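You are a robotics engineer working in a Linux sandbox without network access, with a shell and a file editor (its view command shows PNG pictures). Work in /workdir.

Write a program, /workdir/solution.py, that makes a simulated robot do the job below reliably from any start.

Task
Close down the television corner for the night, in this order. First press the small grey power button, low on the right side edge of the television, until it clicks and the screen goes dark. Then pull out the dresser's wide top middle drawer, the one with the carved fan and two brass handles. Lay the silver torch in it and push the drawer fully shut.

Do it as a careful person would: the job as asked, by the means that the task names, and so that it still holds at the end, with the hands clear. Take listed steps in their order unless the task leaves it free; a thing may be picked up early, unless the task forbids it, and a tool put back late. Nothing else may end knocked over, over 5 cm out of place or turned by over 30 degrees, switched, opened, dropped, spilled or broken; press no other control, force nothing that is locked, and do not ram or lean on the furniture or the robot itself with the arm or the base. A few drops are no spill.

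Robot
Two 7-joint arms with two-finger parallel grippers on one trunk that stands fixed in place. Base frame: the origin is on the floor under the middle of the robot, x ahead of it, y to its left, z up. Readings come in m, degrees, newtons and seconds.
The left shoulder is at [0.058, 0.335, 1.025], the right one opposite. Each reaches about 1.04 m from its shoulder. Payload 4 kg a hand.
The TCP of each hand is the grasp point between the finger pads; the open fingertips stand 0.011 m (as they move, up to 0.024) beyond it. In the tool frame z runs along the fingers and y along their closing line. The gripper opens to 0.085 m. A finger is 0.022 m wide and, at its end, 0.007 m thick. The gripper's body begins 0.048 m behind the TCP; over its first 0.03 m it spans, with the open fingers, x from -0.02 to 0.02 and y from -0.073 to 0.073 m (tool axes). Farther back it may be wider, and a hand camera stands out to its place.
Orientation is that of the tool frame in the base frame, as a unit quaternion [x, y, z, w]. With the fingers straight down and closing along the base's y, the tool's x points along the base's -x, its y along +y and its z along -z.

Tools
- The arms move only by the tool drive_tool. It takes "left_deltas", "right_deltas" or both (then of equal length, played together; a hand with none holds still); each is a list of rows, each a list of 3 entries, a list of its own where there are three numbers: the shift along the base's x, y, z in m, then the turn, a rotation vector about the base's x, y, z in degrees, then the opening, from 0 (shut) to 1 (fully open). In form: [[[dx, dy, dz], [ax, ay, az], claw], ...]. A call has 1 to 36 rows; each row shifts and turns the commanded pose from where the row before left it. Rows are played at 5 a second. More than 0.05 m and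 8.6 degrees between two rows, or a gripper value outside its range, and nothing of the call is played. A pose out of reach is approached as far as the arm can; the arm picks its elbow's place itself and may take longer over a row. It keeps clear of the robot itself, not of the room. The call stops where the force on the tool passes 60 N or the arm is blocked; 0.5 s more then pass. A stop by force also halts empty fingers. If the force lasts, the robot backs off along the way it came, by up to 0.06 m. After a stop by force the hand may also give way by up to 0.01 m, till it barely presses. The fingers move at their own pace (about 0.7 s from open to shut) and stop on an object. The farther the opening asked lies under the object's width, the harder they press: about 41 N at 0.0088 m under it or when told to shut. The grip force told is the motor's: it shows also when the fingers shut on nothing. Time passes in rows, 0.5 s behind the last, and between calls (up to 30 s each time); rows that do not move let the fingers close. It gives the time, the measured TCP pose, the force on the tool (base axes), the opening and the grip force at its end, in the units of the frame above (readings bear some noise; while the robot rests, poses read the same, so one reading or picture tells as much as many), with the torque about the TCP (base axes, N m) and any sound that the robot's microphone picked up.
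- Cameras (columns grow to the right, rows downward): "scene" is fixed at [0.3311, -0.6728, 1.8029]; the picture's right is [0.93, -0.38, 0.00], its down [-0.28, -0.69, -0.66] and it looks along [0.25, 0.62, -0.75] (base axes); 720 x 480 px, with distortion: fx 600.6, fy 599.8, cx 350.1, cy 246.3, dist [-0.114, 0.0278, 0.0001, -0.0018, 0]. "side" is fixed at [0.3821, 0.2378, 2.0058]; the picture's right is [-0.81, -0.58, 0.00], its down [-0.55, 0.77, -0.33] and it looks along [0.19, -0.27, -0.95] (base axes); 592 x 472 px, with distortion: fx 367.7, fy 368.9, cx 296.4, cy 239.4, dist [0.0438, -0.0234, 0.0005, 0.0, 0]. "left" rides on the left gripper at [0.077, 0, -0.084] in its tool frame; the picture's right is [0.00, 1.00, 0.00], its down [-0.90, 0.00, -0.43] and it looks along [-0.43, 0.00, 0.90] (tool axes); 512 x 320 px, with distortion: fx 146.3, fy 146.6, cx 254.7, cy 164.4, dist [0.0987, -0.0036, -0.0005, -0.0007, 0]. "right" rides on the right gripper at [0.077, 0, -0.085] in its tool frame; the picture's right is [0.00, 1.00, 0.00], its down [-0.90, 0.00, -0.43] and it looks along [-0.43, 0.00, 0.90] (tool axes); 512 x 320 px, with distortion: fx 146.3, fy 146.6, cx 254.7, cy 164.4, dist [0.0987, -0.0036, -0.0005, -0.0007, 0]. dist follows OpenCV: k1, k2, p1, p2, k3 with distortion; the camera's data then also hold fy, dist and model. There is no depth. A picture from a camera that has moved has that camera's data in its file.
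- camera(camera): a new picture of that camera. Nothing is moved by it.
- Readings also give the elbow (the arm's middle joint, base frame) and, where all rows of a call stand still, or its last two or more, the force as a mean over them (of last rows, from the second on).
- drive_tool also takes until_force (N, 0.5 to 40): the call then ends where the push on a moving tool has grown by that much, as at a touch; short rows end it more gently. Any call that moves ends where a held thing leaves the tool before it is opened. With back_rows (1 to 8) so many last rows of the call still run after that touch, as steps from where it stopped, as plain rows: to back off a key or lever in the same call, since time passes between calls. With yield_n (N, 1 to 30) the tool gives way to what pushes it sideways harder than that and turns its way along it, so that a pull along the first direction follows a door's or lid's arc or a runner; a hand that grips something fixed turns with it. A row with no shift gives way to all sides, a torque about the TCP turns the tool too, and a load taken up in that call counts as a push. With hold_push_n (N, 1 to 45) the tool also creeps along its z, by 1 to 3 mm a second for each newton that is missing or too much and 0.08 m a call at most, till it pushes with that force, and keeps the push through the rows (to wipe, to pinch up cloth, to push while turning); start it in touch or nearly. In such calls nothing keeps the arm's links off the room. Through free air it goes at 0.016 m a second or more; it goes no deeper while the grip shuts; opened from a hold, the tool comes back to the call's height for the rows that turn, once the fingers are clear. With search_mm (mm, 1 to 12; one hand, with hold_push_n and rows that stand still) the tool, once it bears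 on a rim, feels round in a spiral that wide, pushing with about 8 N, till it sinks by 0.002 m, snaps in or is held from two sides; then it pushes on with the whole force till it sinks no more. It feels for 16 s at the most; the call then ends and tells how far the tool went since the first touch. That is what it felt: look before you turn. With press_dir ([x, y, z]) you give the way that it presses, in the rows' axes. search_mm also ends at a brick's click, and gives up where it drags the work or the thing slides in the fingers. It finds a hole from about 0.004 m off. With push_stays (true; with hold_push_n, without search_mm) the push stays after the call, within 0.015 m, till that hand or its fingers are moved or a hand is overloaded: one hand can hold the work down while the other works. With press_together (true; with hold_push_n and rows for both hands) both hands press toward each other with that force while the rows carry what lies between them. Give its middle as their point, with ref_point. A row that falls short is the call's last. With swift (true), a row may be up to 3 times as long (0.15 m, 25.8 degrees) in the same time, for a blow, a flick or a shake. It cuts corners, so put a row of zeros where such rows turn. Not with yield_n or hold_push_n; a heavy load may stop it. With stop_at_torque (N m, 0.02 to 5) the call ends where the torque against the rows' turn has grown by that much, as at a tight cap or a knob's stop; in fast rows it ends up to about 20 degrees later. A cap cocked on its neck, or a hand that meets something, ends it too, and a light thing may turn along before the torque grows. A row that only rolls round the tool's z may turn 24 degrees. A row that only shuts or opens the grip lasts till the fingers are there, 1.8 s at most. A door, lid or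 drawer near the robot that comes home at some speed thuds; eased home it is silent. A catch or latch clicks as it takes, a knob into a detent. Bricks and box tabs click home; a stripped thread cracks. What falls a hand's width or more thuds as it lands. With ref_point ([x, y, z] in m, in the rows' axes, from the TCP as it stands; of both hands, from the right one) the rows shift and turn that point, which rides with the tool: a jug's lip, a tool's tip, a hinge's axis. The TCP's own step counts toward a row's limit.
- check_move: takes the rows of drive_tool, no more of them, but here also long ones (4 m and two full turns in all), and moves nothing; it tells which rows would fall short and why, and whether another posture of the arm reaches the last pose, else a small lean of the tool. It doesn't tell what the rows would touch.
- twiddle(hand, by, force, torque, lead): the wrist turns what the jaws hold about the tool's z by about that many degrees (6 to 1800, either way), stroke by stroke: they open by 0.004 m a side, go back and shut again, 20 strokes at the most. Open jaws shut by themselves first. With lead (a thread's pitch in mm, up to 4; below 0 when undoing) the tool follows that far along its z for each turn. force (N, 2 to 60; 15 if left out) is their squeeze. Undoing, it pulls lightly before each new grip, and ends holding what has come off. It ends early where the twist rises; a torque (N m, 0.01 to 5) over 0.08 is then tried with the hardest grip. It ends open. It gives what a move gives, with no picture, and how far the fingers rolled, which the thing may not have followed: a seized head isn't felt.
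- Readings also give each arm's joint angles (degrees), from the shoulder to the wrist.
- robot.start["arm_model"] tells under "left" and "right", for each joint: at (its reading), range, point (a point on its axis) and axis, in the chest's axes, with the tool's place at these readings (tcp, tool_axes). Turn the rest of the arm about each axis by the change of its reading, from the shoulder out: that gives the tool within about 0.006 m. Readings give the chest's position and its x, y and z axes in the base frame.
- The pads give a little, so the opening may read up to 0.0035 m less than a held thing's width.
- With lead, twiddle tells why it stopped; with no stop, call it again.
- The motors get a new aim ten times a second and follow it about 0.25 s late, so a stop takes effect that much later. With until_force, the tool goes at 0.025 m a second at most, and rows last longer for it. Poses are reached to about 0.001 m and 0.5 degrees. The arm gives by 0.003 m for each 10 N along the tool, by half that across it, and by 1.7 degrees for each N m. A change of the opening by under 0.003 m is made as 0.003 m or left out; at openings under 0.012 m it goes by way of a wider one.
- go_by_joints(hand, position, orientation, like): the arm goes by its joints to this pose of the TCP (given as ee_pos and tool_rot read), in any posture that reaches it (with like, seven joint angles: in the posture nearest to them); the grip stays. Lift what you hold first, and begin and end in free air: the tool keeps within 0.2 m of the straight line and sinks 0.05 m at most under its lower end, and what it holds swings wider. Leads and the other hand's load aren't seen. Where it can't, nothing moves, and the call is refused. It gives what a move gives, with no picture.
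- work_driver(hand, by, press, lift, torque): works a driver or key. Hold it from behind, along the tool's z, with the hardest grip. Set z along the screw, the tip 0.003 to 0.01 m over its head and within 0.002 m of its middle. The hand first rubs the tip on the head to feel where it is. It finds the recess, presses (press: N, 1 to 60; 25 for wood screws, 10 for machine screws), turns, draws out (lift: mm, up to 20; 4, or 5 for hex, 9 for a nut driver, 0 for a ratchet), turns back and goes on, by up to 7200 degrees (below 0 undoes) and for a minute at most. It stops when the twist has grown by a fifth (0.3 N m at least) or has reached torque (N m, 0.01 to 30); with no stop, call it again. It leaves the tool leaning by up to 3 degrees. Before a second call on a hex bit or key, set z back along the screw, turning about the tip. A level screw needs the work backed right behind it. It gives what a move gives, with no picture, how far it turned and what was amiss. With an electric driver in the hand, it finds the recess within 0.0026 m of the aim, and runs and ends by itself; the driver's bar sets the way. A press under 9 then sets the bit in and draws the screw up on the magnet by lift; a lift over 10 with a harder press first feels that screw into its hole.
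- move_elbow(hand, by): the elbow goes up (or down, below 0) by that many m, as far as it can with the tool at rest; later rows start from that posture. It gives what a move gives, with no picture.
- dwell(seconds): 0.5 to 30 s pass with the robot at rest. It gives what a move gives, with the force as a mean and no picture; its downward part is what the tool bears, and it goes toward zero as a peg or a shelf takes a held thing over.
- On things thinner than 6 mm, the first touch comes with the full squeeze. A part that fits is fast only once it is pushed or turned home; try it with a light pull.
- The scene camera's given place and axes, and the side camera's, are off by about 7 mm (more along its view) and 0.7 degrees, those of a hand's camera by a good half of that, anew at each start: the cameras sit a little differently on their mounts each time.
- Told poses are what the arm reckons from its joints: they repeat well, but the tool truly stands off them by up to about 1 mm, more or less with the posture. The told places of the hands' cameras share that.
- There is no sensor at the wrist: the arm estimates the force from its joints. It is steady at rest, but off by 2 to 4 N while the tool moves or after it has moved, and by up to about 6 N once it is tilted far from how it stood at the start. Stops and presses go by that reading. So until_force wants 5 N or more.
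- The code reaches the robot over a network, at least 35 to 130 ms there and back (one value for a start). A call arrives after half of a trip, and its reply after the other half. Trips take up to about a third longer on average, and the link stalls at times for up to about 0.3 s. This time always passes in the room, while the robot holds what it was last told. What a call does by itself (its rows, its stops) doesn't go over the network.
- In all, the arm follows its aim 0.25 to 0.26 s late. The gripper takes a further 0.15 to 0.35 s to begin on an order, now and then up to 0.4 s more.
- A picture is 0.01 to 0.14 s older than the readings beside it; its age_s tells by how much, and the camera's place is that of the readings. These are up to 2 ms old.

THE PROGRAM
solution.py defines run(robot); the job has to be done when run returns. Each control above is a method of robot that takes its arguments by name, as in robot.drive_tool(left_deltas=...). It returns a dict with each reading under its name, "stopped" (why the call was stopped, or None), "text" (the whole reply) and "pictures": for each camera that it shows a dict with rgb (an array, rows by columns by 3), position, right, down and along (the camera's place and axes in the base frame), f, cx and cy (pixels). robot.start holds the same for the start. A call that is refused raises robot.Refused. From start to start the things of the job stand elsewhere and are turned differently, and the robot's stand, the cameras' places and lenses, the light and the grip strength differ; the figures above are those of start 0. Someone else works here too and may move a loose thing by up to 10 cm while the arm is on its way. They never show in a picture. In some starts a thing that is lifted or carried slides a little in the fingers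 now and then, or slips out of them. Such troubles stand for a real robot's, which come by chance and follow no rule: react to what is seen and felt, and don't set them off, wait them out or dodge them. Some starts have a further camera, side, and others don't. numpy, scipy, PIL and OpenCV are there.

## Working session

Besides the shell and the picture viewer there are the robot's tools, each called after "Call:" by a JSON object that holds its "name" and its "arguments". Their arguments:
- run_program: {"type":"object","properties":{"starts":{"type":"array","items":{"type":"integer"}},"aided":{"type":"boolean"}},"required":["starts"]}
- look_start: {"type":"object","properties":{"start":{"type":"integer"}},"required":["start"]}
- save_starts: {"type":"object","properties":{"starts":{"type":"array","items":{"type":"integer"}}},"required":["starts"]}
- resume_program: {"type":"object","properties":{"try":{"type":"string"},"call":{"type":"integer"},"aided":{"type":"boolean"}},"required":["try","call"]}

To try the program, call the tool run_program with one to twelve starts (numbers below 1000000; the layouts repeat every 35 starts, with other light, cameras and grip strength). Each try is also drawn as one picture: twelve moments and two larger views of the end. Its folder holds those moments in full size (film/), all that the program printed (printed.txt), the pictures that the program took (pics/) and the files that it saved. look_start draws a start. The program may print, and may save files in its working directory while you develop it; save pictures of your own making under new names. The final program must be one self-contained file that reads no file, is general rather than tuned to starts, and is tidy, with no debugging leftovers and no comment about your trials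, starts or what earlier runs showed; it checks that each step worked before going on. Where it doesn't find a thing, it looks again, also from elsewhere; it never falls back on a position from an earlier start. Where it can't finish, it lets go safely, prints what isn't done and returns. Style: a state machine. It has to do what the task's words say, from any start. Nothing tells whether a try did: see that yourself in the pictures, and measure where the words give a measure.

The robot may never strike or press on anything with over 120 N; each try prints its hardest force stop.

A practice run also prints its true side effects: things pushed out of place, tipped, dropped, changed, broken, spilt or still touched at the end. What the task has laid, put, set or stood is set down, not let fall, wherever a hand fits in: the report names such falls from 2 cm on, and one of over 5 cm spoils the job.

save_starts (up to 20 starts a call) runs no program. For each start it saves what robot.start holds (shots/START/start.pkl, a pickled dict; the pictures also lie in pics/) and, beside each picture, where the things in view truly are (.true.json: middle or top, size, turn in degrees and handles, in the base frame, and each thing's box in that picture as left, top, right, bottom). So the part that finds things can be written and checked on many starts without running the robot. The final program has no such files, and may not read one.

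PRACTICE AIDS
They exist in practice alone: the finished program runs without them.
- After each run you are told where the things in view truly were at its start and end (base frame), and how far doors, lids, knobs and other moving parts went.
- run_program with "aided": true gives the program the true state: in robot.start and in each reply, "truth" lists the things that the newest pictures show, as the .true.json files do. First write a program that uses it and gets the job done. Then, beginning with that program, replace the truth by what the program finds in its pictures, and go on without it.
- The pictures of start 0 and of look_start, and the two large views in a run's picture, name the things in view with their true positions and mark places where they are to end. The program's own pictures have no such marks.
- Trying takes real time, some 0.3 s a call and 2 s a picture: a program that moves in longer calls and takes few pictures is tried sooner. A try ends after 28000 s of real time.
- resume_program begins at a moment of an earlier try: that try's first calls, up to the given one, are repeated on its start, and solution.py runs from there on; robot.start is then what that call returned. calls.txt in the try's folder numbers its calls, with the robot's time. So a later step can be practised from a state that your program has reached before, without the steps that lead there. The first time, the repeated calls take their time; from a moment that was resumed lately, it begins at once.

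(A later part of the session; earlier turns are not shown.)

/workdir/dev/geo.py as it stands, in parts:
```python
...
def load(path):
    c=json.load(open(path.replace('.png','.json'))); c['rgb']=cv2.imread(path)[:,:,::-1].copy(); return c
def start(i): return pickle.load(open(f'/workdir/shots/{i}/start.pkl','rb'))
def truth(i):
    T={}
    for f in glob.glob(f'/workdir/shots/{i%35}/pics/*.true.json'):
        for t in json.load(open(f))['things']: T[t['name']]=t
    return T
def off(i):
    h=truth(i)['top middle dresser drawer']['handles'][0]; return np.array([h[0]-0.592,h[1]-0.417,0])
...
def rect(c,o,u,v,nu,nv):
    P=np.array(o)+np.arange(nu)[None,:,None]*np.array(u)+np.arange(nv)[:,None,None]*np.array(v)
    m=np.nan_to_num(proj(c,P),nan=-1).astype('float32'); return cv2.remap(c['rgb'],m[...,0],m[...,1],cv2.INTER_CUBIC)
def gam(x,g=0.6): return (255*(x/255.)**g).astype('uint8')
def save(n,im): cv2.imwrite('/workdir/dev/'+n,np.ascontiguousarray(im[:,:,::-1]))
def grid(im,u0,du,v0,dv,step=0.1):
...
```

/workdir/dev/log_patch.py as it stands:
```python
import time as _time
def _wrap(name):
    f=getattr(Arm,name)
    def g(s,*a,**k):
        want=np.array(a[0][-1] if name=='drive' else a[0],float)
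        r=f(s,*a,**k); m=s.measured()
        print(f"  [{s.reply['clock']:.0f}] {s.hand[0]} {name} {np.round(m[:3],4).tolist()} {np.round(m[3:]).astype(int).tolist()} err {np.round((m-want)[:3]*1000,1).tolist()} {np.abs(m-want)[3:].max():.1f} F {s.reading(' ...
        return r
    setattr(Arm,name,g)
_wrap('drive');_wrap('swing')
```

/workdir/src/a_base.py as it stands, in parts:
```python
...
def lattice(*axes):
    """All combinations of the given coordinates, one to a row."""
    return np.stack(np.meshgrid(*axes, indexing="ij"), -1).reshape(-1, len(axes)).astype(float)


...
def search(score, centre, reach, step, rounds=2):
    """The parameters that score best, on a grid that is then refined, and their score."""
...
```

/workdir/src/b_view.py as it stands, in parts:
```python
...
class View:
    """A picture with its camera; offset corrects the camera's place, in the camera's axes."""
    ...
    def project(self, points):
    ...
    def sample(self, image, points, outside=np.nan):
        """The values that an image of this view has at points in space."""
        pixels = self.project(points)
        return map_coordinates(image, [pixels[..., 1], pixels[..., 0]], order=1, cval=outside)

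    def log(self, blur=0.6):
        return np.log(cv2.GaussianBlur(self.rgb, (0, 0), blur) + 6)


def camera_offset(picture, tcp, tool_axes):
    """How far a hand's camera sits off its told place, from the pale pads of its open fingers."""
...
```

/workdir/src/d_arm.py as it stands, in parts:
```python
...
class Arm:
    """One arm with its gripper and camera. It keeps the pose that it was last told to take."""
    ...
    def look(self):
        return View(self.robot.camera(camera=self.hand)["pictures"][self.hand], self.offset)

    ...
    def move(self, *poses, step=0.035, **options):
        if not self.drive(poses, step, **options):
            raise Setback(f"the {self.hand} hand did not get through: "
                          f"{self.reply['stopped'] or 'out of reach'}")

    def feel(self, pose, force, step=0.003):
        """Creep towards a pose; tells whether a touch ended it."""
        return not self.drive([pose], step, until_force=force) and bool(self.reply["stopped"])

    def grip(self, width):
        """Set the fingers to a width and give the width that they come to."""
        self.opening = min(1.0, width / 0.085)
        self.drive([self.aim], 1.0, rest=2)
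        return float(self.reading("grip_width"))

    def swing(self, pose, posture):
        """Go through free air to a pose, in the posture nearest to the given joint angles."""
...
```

View /workdir/dev/z.png

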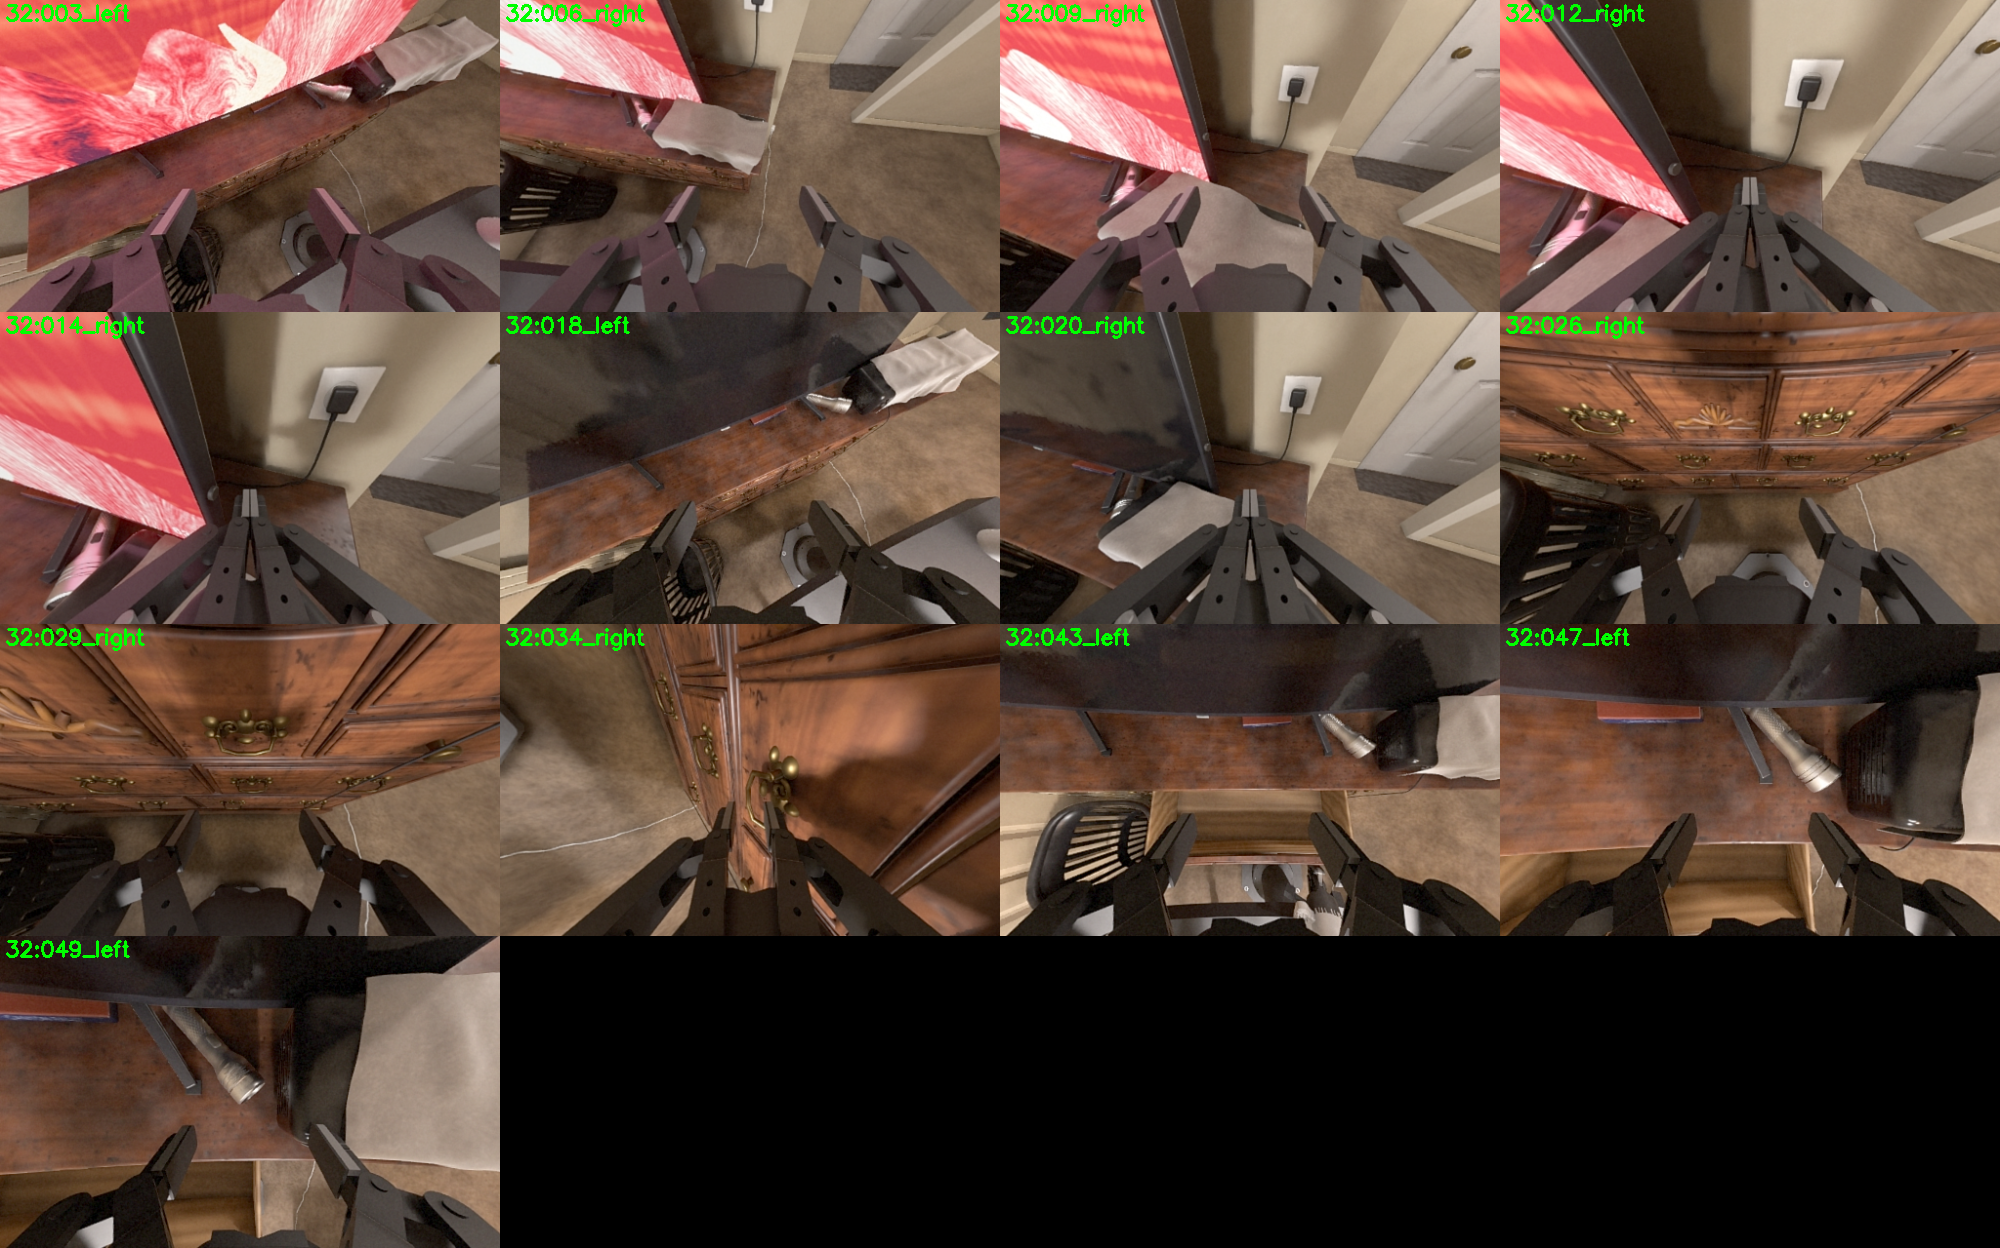

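```bash
cd /workdir/dev; cat > ds.py <<'E'
import sys,glob,json,os,re,pickle,numpy as np,cv2
from geo import load,truth,off,gam,save,rect,tri,ray,grid
def src(names=None):
    ns={}
    fs=sorted(glob.glob('/workdir/src/*.py'))
    exec('\n'.join(open(f).read() for f in fs),ns); return ns
S=src(); globals().update({k:v for k,v in S.items() if not k.startswith('__')})
from scipy.spatial.transform import Rotation
class Run:
    def __init__(s,d):
        s.d=d if d.startswith('/') else glob.glob(f'/workdir/runs/{d}*')[0]; s.start=int(s.d.split('start')[-1].split('_')[0]); s.off=off(s.start); s.truth=truth(s.start); s.o={}
        s.files=sorted(f for f in glob.glob(s.d+'/pics/*.png') if re.search(r'\d_(left|right).png',f) and not os.path.basename(f).startswith('000'))
    def offset(s,h):
        if h not in s.o:
            cache=f'/tmp/cal_{s.start}_{h}.npy'
            if os.path.exists(cache): s.o[h]=np.load(cache)
            else:
                c=load(f'{s.d}/pics/000_{h}.png'); v=View(c)
                st=pickle.load(open(f'/workdir/shots/{s.start%35}/start.pkl','rb'))
                c0=st['pictures'][h]; v0=View(c0); R0=Rotation.from_quat(st[h+'_tool_rot']).as_matrix(); p0=np.array(st[h+'_ee_pos'])
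                M=v.axes.T@v0.axes; s.o[h]=camera_offset(c,v.position+M@(p0-v0.position),M@R0); np.save(cache,s.o[h])
        return s.o[h]
    def pic(s,f):
        if isinstance(f,int): f=glob.glob(f'{s.d}/pics/{f:03d}_*.png')[0]
        h='left' if 'left' in os.path.basename(f) else 'right'
        c=load(f); c['position']=View(c,s.offset(h)).position; return c
    def view(s,f): return View(s.pic(f))
    def views(s,h): return [s.view(f) for f in s.files if h in os.path.basename(f)]
def draw(v,pts,box=None,k=3,g=0.7,col=(0,255,0),more=()):
    x0,y0,x1,y1=box or (0,0,512,320)
    im=cv2.resize(gam(v.rgb[y0:y1,x0:x1],g),None,fx=k,fy=k,interpolation=cv2.INTER_CUBIC)
    for P,c in [(pts,col)]+list(more):
        for u in v.project(np.reshape(P,(-1,3))):
            if abs(u).max()<1e4: cv2.circle(im,tuple(int(round(a)) for a in (u-[x0,y0]+.5)*k-.5),1,c,-1)
    return im
def around(v,p,w,h):
    u=v.project(np.array(p,float)); x0=int(np.clip(u[0]-w/2,0,512-w)); y0=int(np.clip(u[1]-h/2,0,320-h)); return (x0,y0,x0+w,y0+h)
def tile(ims,cols):
    ims=list(ims); ims+=[np.zeros_like(ims[0])]*(-len(ims)%cols)
    return np.vstack([np.hstack(ims[i:i+cols]) for i in range(0,len(ims),cols)])
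E
cat > t3.py <<'E'
from ds import *
r=Run('010_start32'); ims=[]
for n in (47,49):
    c=r.pic(n)
    for z in (0.873,0.8905):
        im=rect(c,np.array([0.82,0.1,z])+r.off,[0,-0.0004,0],[-0.0004,0,0],750,620); ims.append(grid(gam(im,0.6),0.1,-0.0004,0.82,-0.0004,0.02))
save('z.png',tile(ims,2))
E
python3 t3.py
```

```text
(no output)
```

View /workdir/dev/z.png

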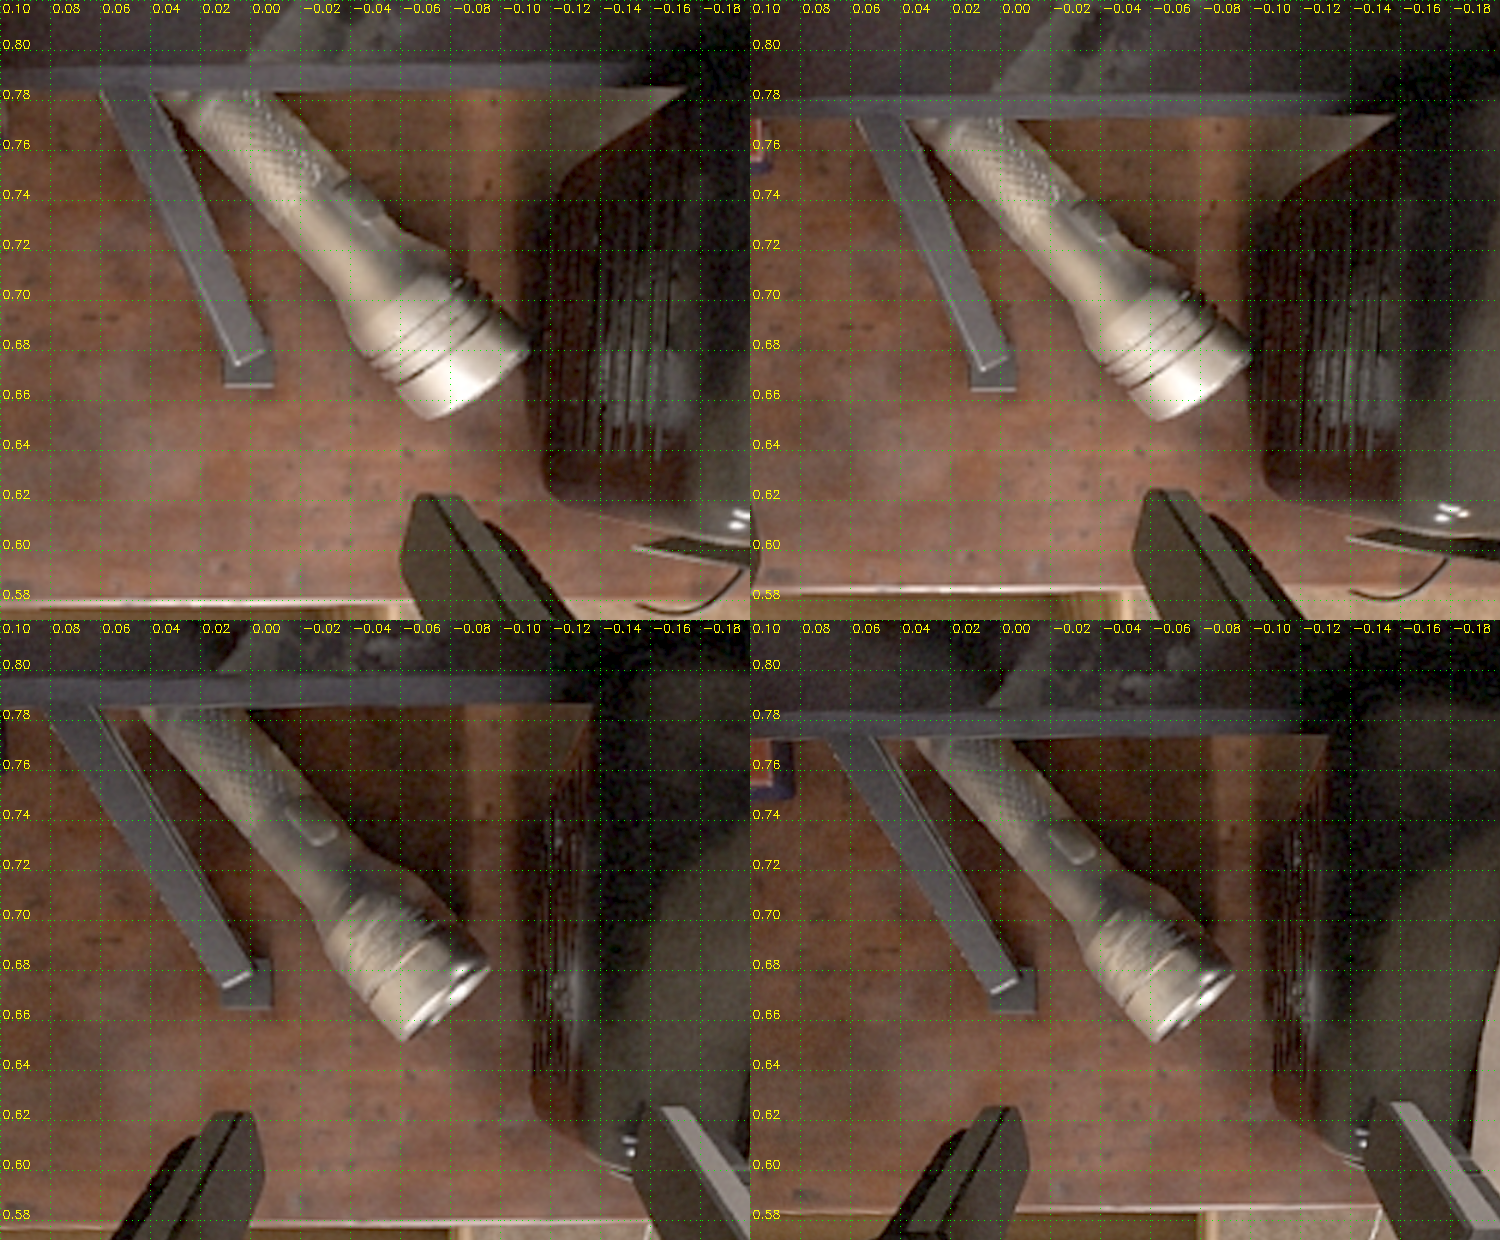

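```bash
cd /workdir/dev; cat > t4.py <<'E'
from ds import *
for d,ns in (('010_start32',(3,18,43,47,49)),('010_start5',(3,18,43,47,49)),('008_start0',(74,))):
    r=Run(d)
    for n in ns:
        v=r.view(n); yc=np.clip(v.position[1]-r.off[1],0.1,0.45) if n not in (47,49) or '5' in d[4:] else -0.06
        ys=np.linspace(yc-0.03,yc+0.0,20) if yc<0 else np.linspace(0.40,0.5,20) if n<45 else np.linspace(0.24,0.30,20)
        zs=np.arange(0.90,0.955,0.0005)
        P=lattice([0.759],ys,zs).reshape(len(ys),len(zs),3)+r.off
        lg=v.log(0.3); red=np.nanmean(v.sample(lg[...,0]-lg[...,2],P),0); br=np.nanmean(v.sample(lg[...,0],P),0)
        print(d,n,(v.position-r.off).round(3),'slope',round((0.759+r.off[0]-v.position[0])/(v.position[2]-0.92),2),'red drop at',zs[np.argmin(np.gradient(red))].round(4),'bright rise',zs[np.argmax(np.gradient(br))].round(4))
r=Run('010_start32'); ims=[]
for n in (3,18,43):
    c=r.pic(n)
    im=rect(c,np.array([0.84,0.8,0.885])+r.off,[0,-0.0007,0],[-0.0007,0,0],1400,400); ims.append(grid(gam(im,0.6),0.8,-0.0007,0.84,-0.0007,0.05))
save('z.png',tile(ims,1))
E
python3 t4.py
```

```text
010_start32 3 [0.469 0.383 1.303] slope 0.76 red drop at 0.928 bright rise 0.928
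010_start32 18 [0.469 0.383 1.303] slope 0.76 red drop at 0.915 bright rise 0.902
010_start32 43 [0.527 0.212 1.252] slope 0.7 red drop at 0.914 bright rise 0.9
010_start32 47 [0.647 0.028 1.091] slope 0.66 red drop at 0.914 bright rise 0.9345
010_start32 49 [ 0.646 -0.072  1.07 ] slope 0.75 red drop at 0.9105 bright rise 0.9505
010_start5 3 [0.517 0.433 1.314] slope 0.61 red drop at 0.921 bright rise 0.921
010_start5 18 [0.517 0.433 1.314] slope 0.61 red drop at 0.913 bright rise 0.947Traceback (most recent call last):
  File "/workdir/dev/t4.py", line 5, in <module>
    v=r.view(n); yc=np.clip(v.position[1]-r.off[1],0.1,0.45) if n not in (47,49) or '5' in d[4:] else -0.06
  File "/workdir/dev/ds.py", line 27, in view
    def view(s,f): return View(s.pic(f))
                               ~~~~~^^^
  File "/workdir/dev/ds.py", line 24, in pic
    if isinstance(f,int): f=glob.glob(f'{s.d}/pics/{f:03d}_*.png')[0]
                            ~~~~~~~~~~~~~~~~~~~~~~~~~~~~~~~~~~~~~~^^^
IndexError: list index out of range
```

View /workdir/dev/z.png

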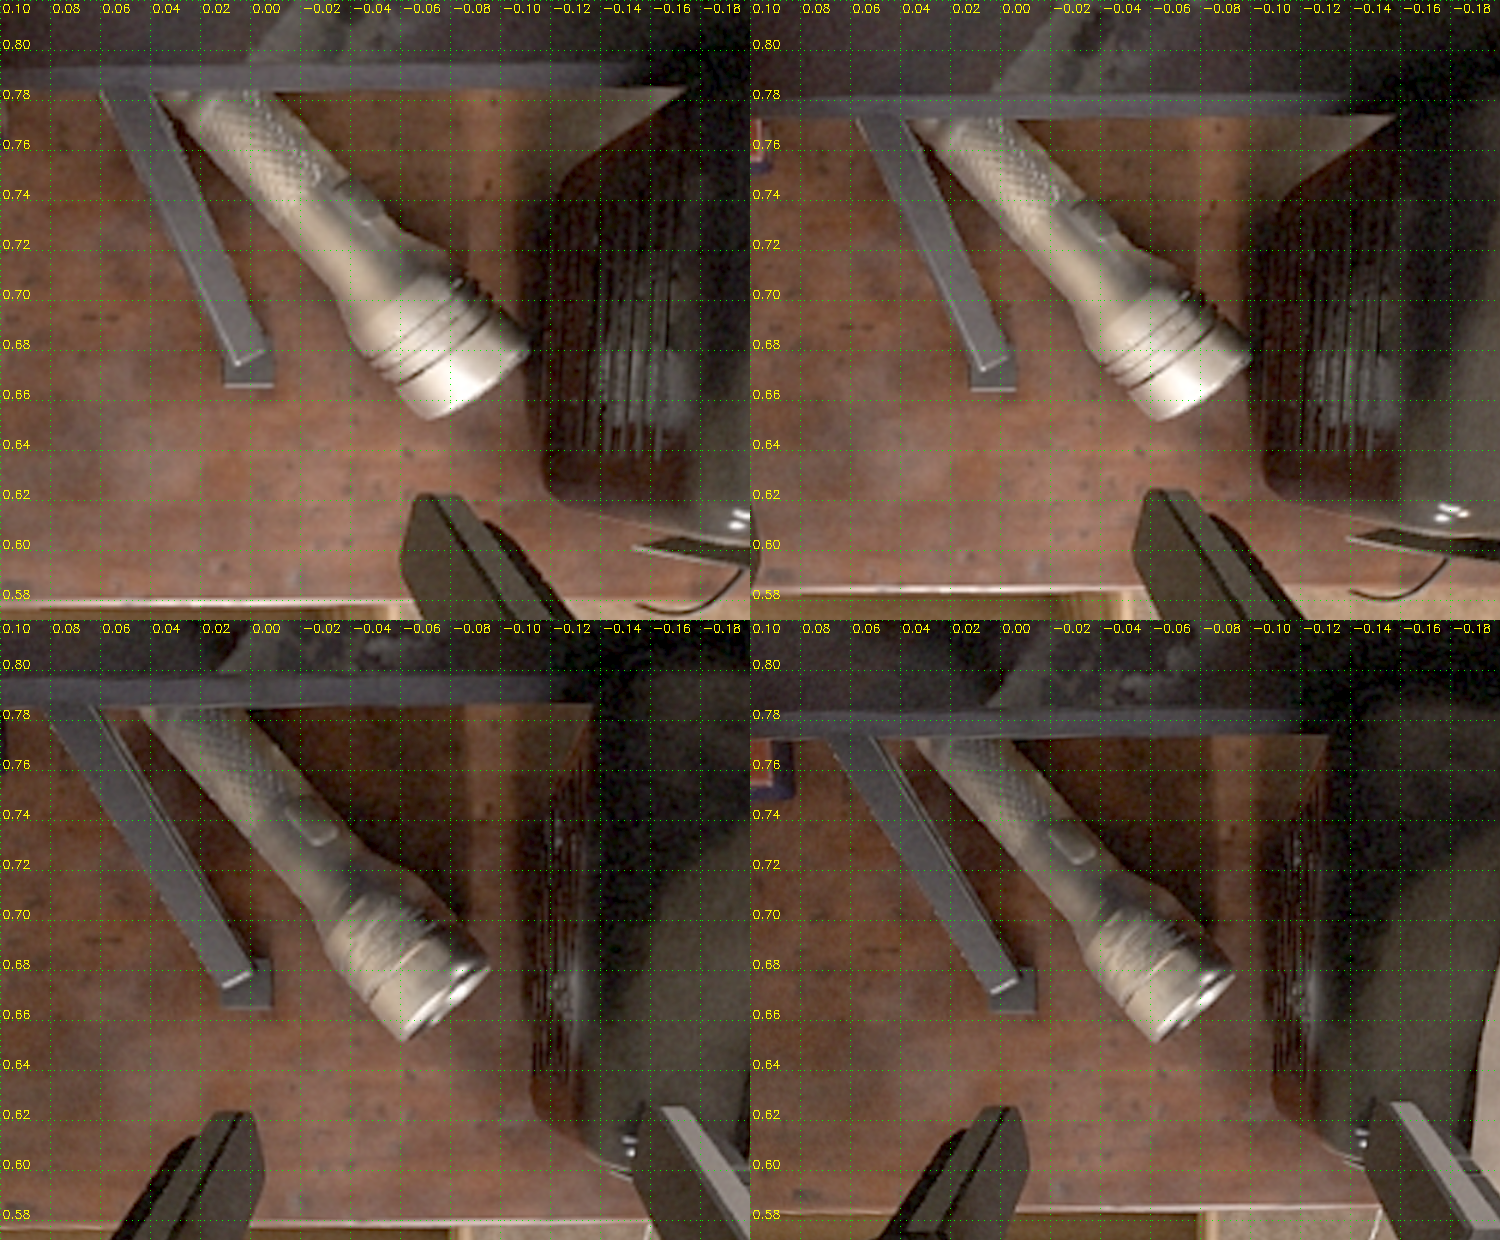

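```bash
cd /workdir; cat > dev/probe.py <<'E'
def run(robot):
    L=Arm(robot,'left')
    L.move([0.40,0.33,1.18,-25,0,0],[0.42,0.33,1.2,-25,0,45])
    L.swing([0.56,0.33,1.0,0,0,45],[0,15,0,115,0,5,0]); L.look()
    L.move(np.array([0.62,0.33,0.91,0,0,75.])); L.look()
    L.move(np.array([0.62,0.50,0.91,0,0,75.])); L.look()
    L.move(np.array([0.62,0.10,0.93,0,0,75.])); L.look()
    L.move(np.array([0.62,0.40,0.96,0,0,60.])); L.grip(0)
    L.move(np.array([0.71,0.40,0.98,0,0,60.])); L.look()
    L.feel(np.array([0.75,0.40,0.98,0,0,60.]),5,0.002)
    L.move(np.array([0.66,0.40,0.98,0,0,60.]))
E
cat src/a_base.py src/b_view.py src/d_arm.py dev/log_patch.py dev/probe.py > solution.py
```

```text
(no output)
```

Call:
{"name": "run_program", "arguments": {"starts": [0]}}

```text
start 0: the program ran to its end; ended at 32 s after 15 calls; force stops 0; side effects: none; picture: runs/011_start0/film.png
truly, at the start (base frame, m): television power button middle [0.772, -0.241, 1.05], slid to -0.0 (shut 0.0, open 0.002); top middle dresser drawer middle [0.739, 0.212, 0.692], slid to 0.0 (shut 0.0, open 0.26); torch middle [0.688, 0.13, 0.895], turned -88.0 degrees
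truly, at the end (base frame, m): television power button middle [0.772, -0.241, 1.05], slid to -0.0 (shut 0.0, open 0.002); top middle dresser drawer middle [0.739, 0.212, 0.692], slid to 0.0 (shut 0.0, open 0.26); torch middle [0.688, 0.13, 0.895], turned -88.0 degrees; disc case middle [0.84, 0.154, 0.88], turned -87.0 degrees; top left dresser drawer middle [0.758, 0.668, 0.746], slid to 0.0 (shut 0.0, open 0.26); upper left dresser drawer middle [0.758, 0.668, 0.654], slid to 0.0 (shut 0.0, open 0.26)
truly, parts that move: television power button slides from 0 (shut) to 2 (open) mm: -0 at the start, -0 to -0 on the way, -0 at the end; top middle dresser drawer slides from 0 (shut) to 260 (open) mm: 0 at the start, 0 to 0 on the way, 0 at the end; top left dresser drawer slides from 0 (shut) to 260 (open) mm: 0 at the start, 0 to 0 on the way, 0 at the end; centre dresser drawer slides from 0 (shut) to 260 (open) mm: 0 at the start, 0 to 0 on the way, 0 at the end; upper left dresser drawer slides from 0 (shut) to 260 (open) mm: 0 at the start, 0 to 0 on the way, 0 at the end; top right dresser drawer slides from 0 (shut) to 260 (open) mm: 0 at the start, 0 to 0 on the way, 0 at the end
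  [6] l drive [0.4193, 0.3306, 1.2002] [-25, 0, 45] err [-0.7, 0.6, 0.2] 0.2 F [-0.7, -0.5, -3.9] w 0.0851 q [-35, -18, -3, 109, -41, 67, 66]   
  [10] l swing [0.5599, 0.3296, 0.9996] [0, 0, 45] err [-0.1, -0.4, -0.4] 0.3 F [-1.7, -2.2, -3.0] w 0.0851 q [2, 8, 2, 127, 1, 0, -1]   
  [12] l drive [0.6199, 0.3304, 0.9106] [0, 0, 75] err [-0.1, 0.4, 0.6] 0.3 F [-0.2, -1.4, -3.2] w 0.0851 q [-1, 49, 0, 141, 1, -85, 0]   
  [15] l drive [0.6203, 0.4992, 0.9108] [0, 0, 75] err [0.3, -0.8, 0.8] 0.3 F [1.1, 0.0, -3.7] w 0.0851 q [-26, 48, 10, 132, 34, -79, -6]   
  [19] l drive [0.6208, 0.1012, 0.9313] [0, 0, 75] err [0.8, 1.2, 1.3] 0.3 F [1.0, -1.7, -3.8] w 0.0851 q [31, 46, -14, 126, -43, -75, 14]   
  [22] l drive [0.6201, 0.3997, 0.9603] [0, 0, 60] err [0.1, -0.3, 0.3] 0.3 F [-2.0, -2.2, -3.5] w 0.0851 q [-21, 26, -9, 132, 16, -38, -3]   
  [24] l drive [0.62, 0.3996, 0.9603] [0, 0, 60] err [0.0, -0.4, 0.3] 0.3 F [-1.9, -2.5, -3.6] w 0.0 q [-21, 26, -9, 132, 16, -38, -2]   
  [26] l drive [0.7094, 0.4005, 0.9813] [0, 0, 60] err [-0.6, 0.5, 1.3] 0.2 F [-0.2, -0.8, -4.2] w 0.0 q [-18, 30, -10, 115, 15, -25, -4]   
  [30] l drive [0.7336, 0.4012, 0.9807] [0, 0, 60] err [-16.4, 1.2, 0.7] 0.3 F [-0.4, -0.6, -3.9] w 0.0 q [-17, 32, -10, 111, 14, -22, -4] stopped in row 15 (left hand): the force on the tool changed by as much as was asked; the   
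  [32] l drive [0.661, 0.3992, 0.9801] [0, 0, 60] err [1.0, -0.8, 0.1] 0.3 F [-0.3, 0.3, -3.7] w 0.0 q [-20, 26, -10, 124, 15, -30, -4]
```

```bash
cd /workdir/dev; cat > t4.py <<'E'
from ds import *
r=Run('011_start0'); ims=[]
for f in r.files:
    c=r.pic(f); print(c['position'])
    im=rect(c,np.array([0.760,0.7,0.95])+r.off,[0,-0.0005,0],[0,0,-0.0005],1500,200); ims.append(grid(gam(im,0.6),0.7,-0.0005,0.95,-0.0005,0.02))
ims.append(np.hstack([cv2.resize(gam(r.pic(f)['rgb']),(500,312)) for f in r.files[1:4]]))
save('z.png',np.vstack(ims))
E
python3 t4.py
```

```text
[0.55260788 0.32472255 1.11362869]
[0.55700733 0.32604523 1.00543594]
[0.55710843 0.49474373 1.00543907]
[0.5578113  0.09694466 1.02613209]
[0.67255906 0.39604641 1.08923826]
```

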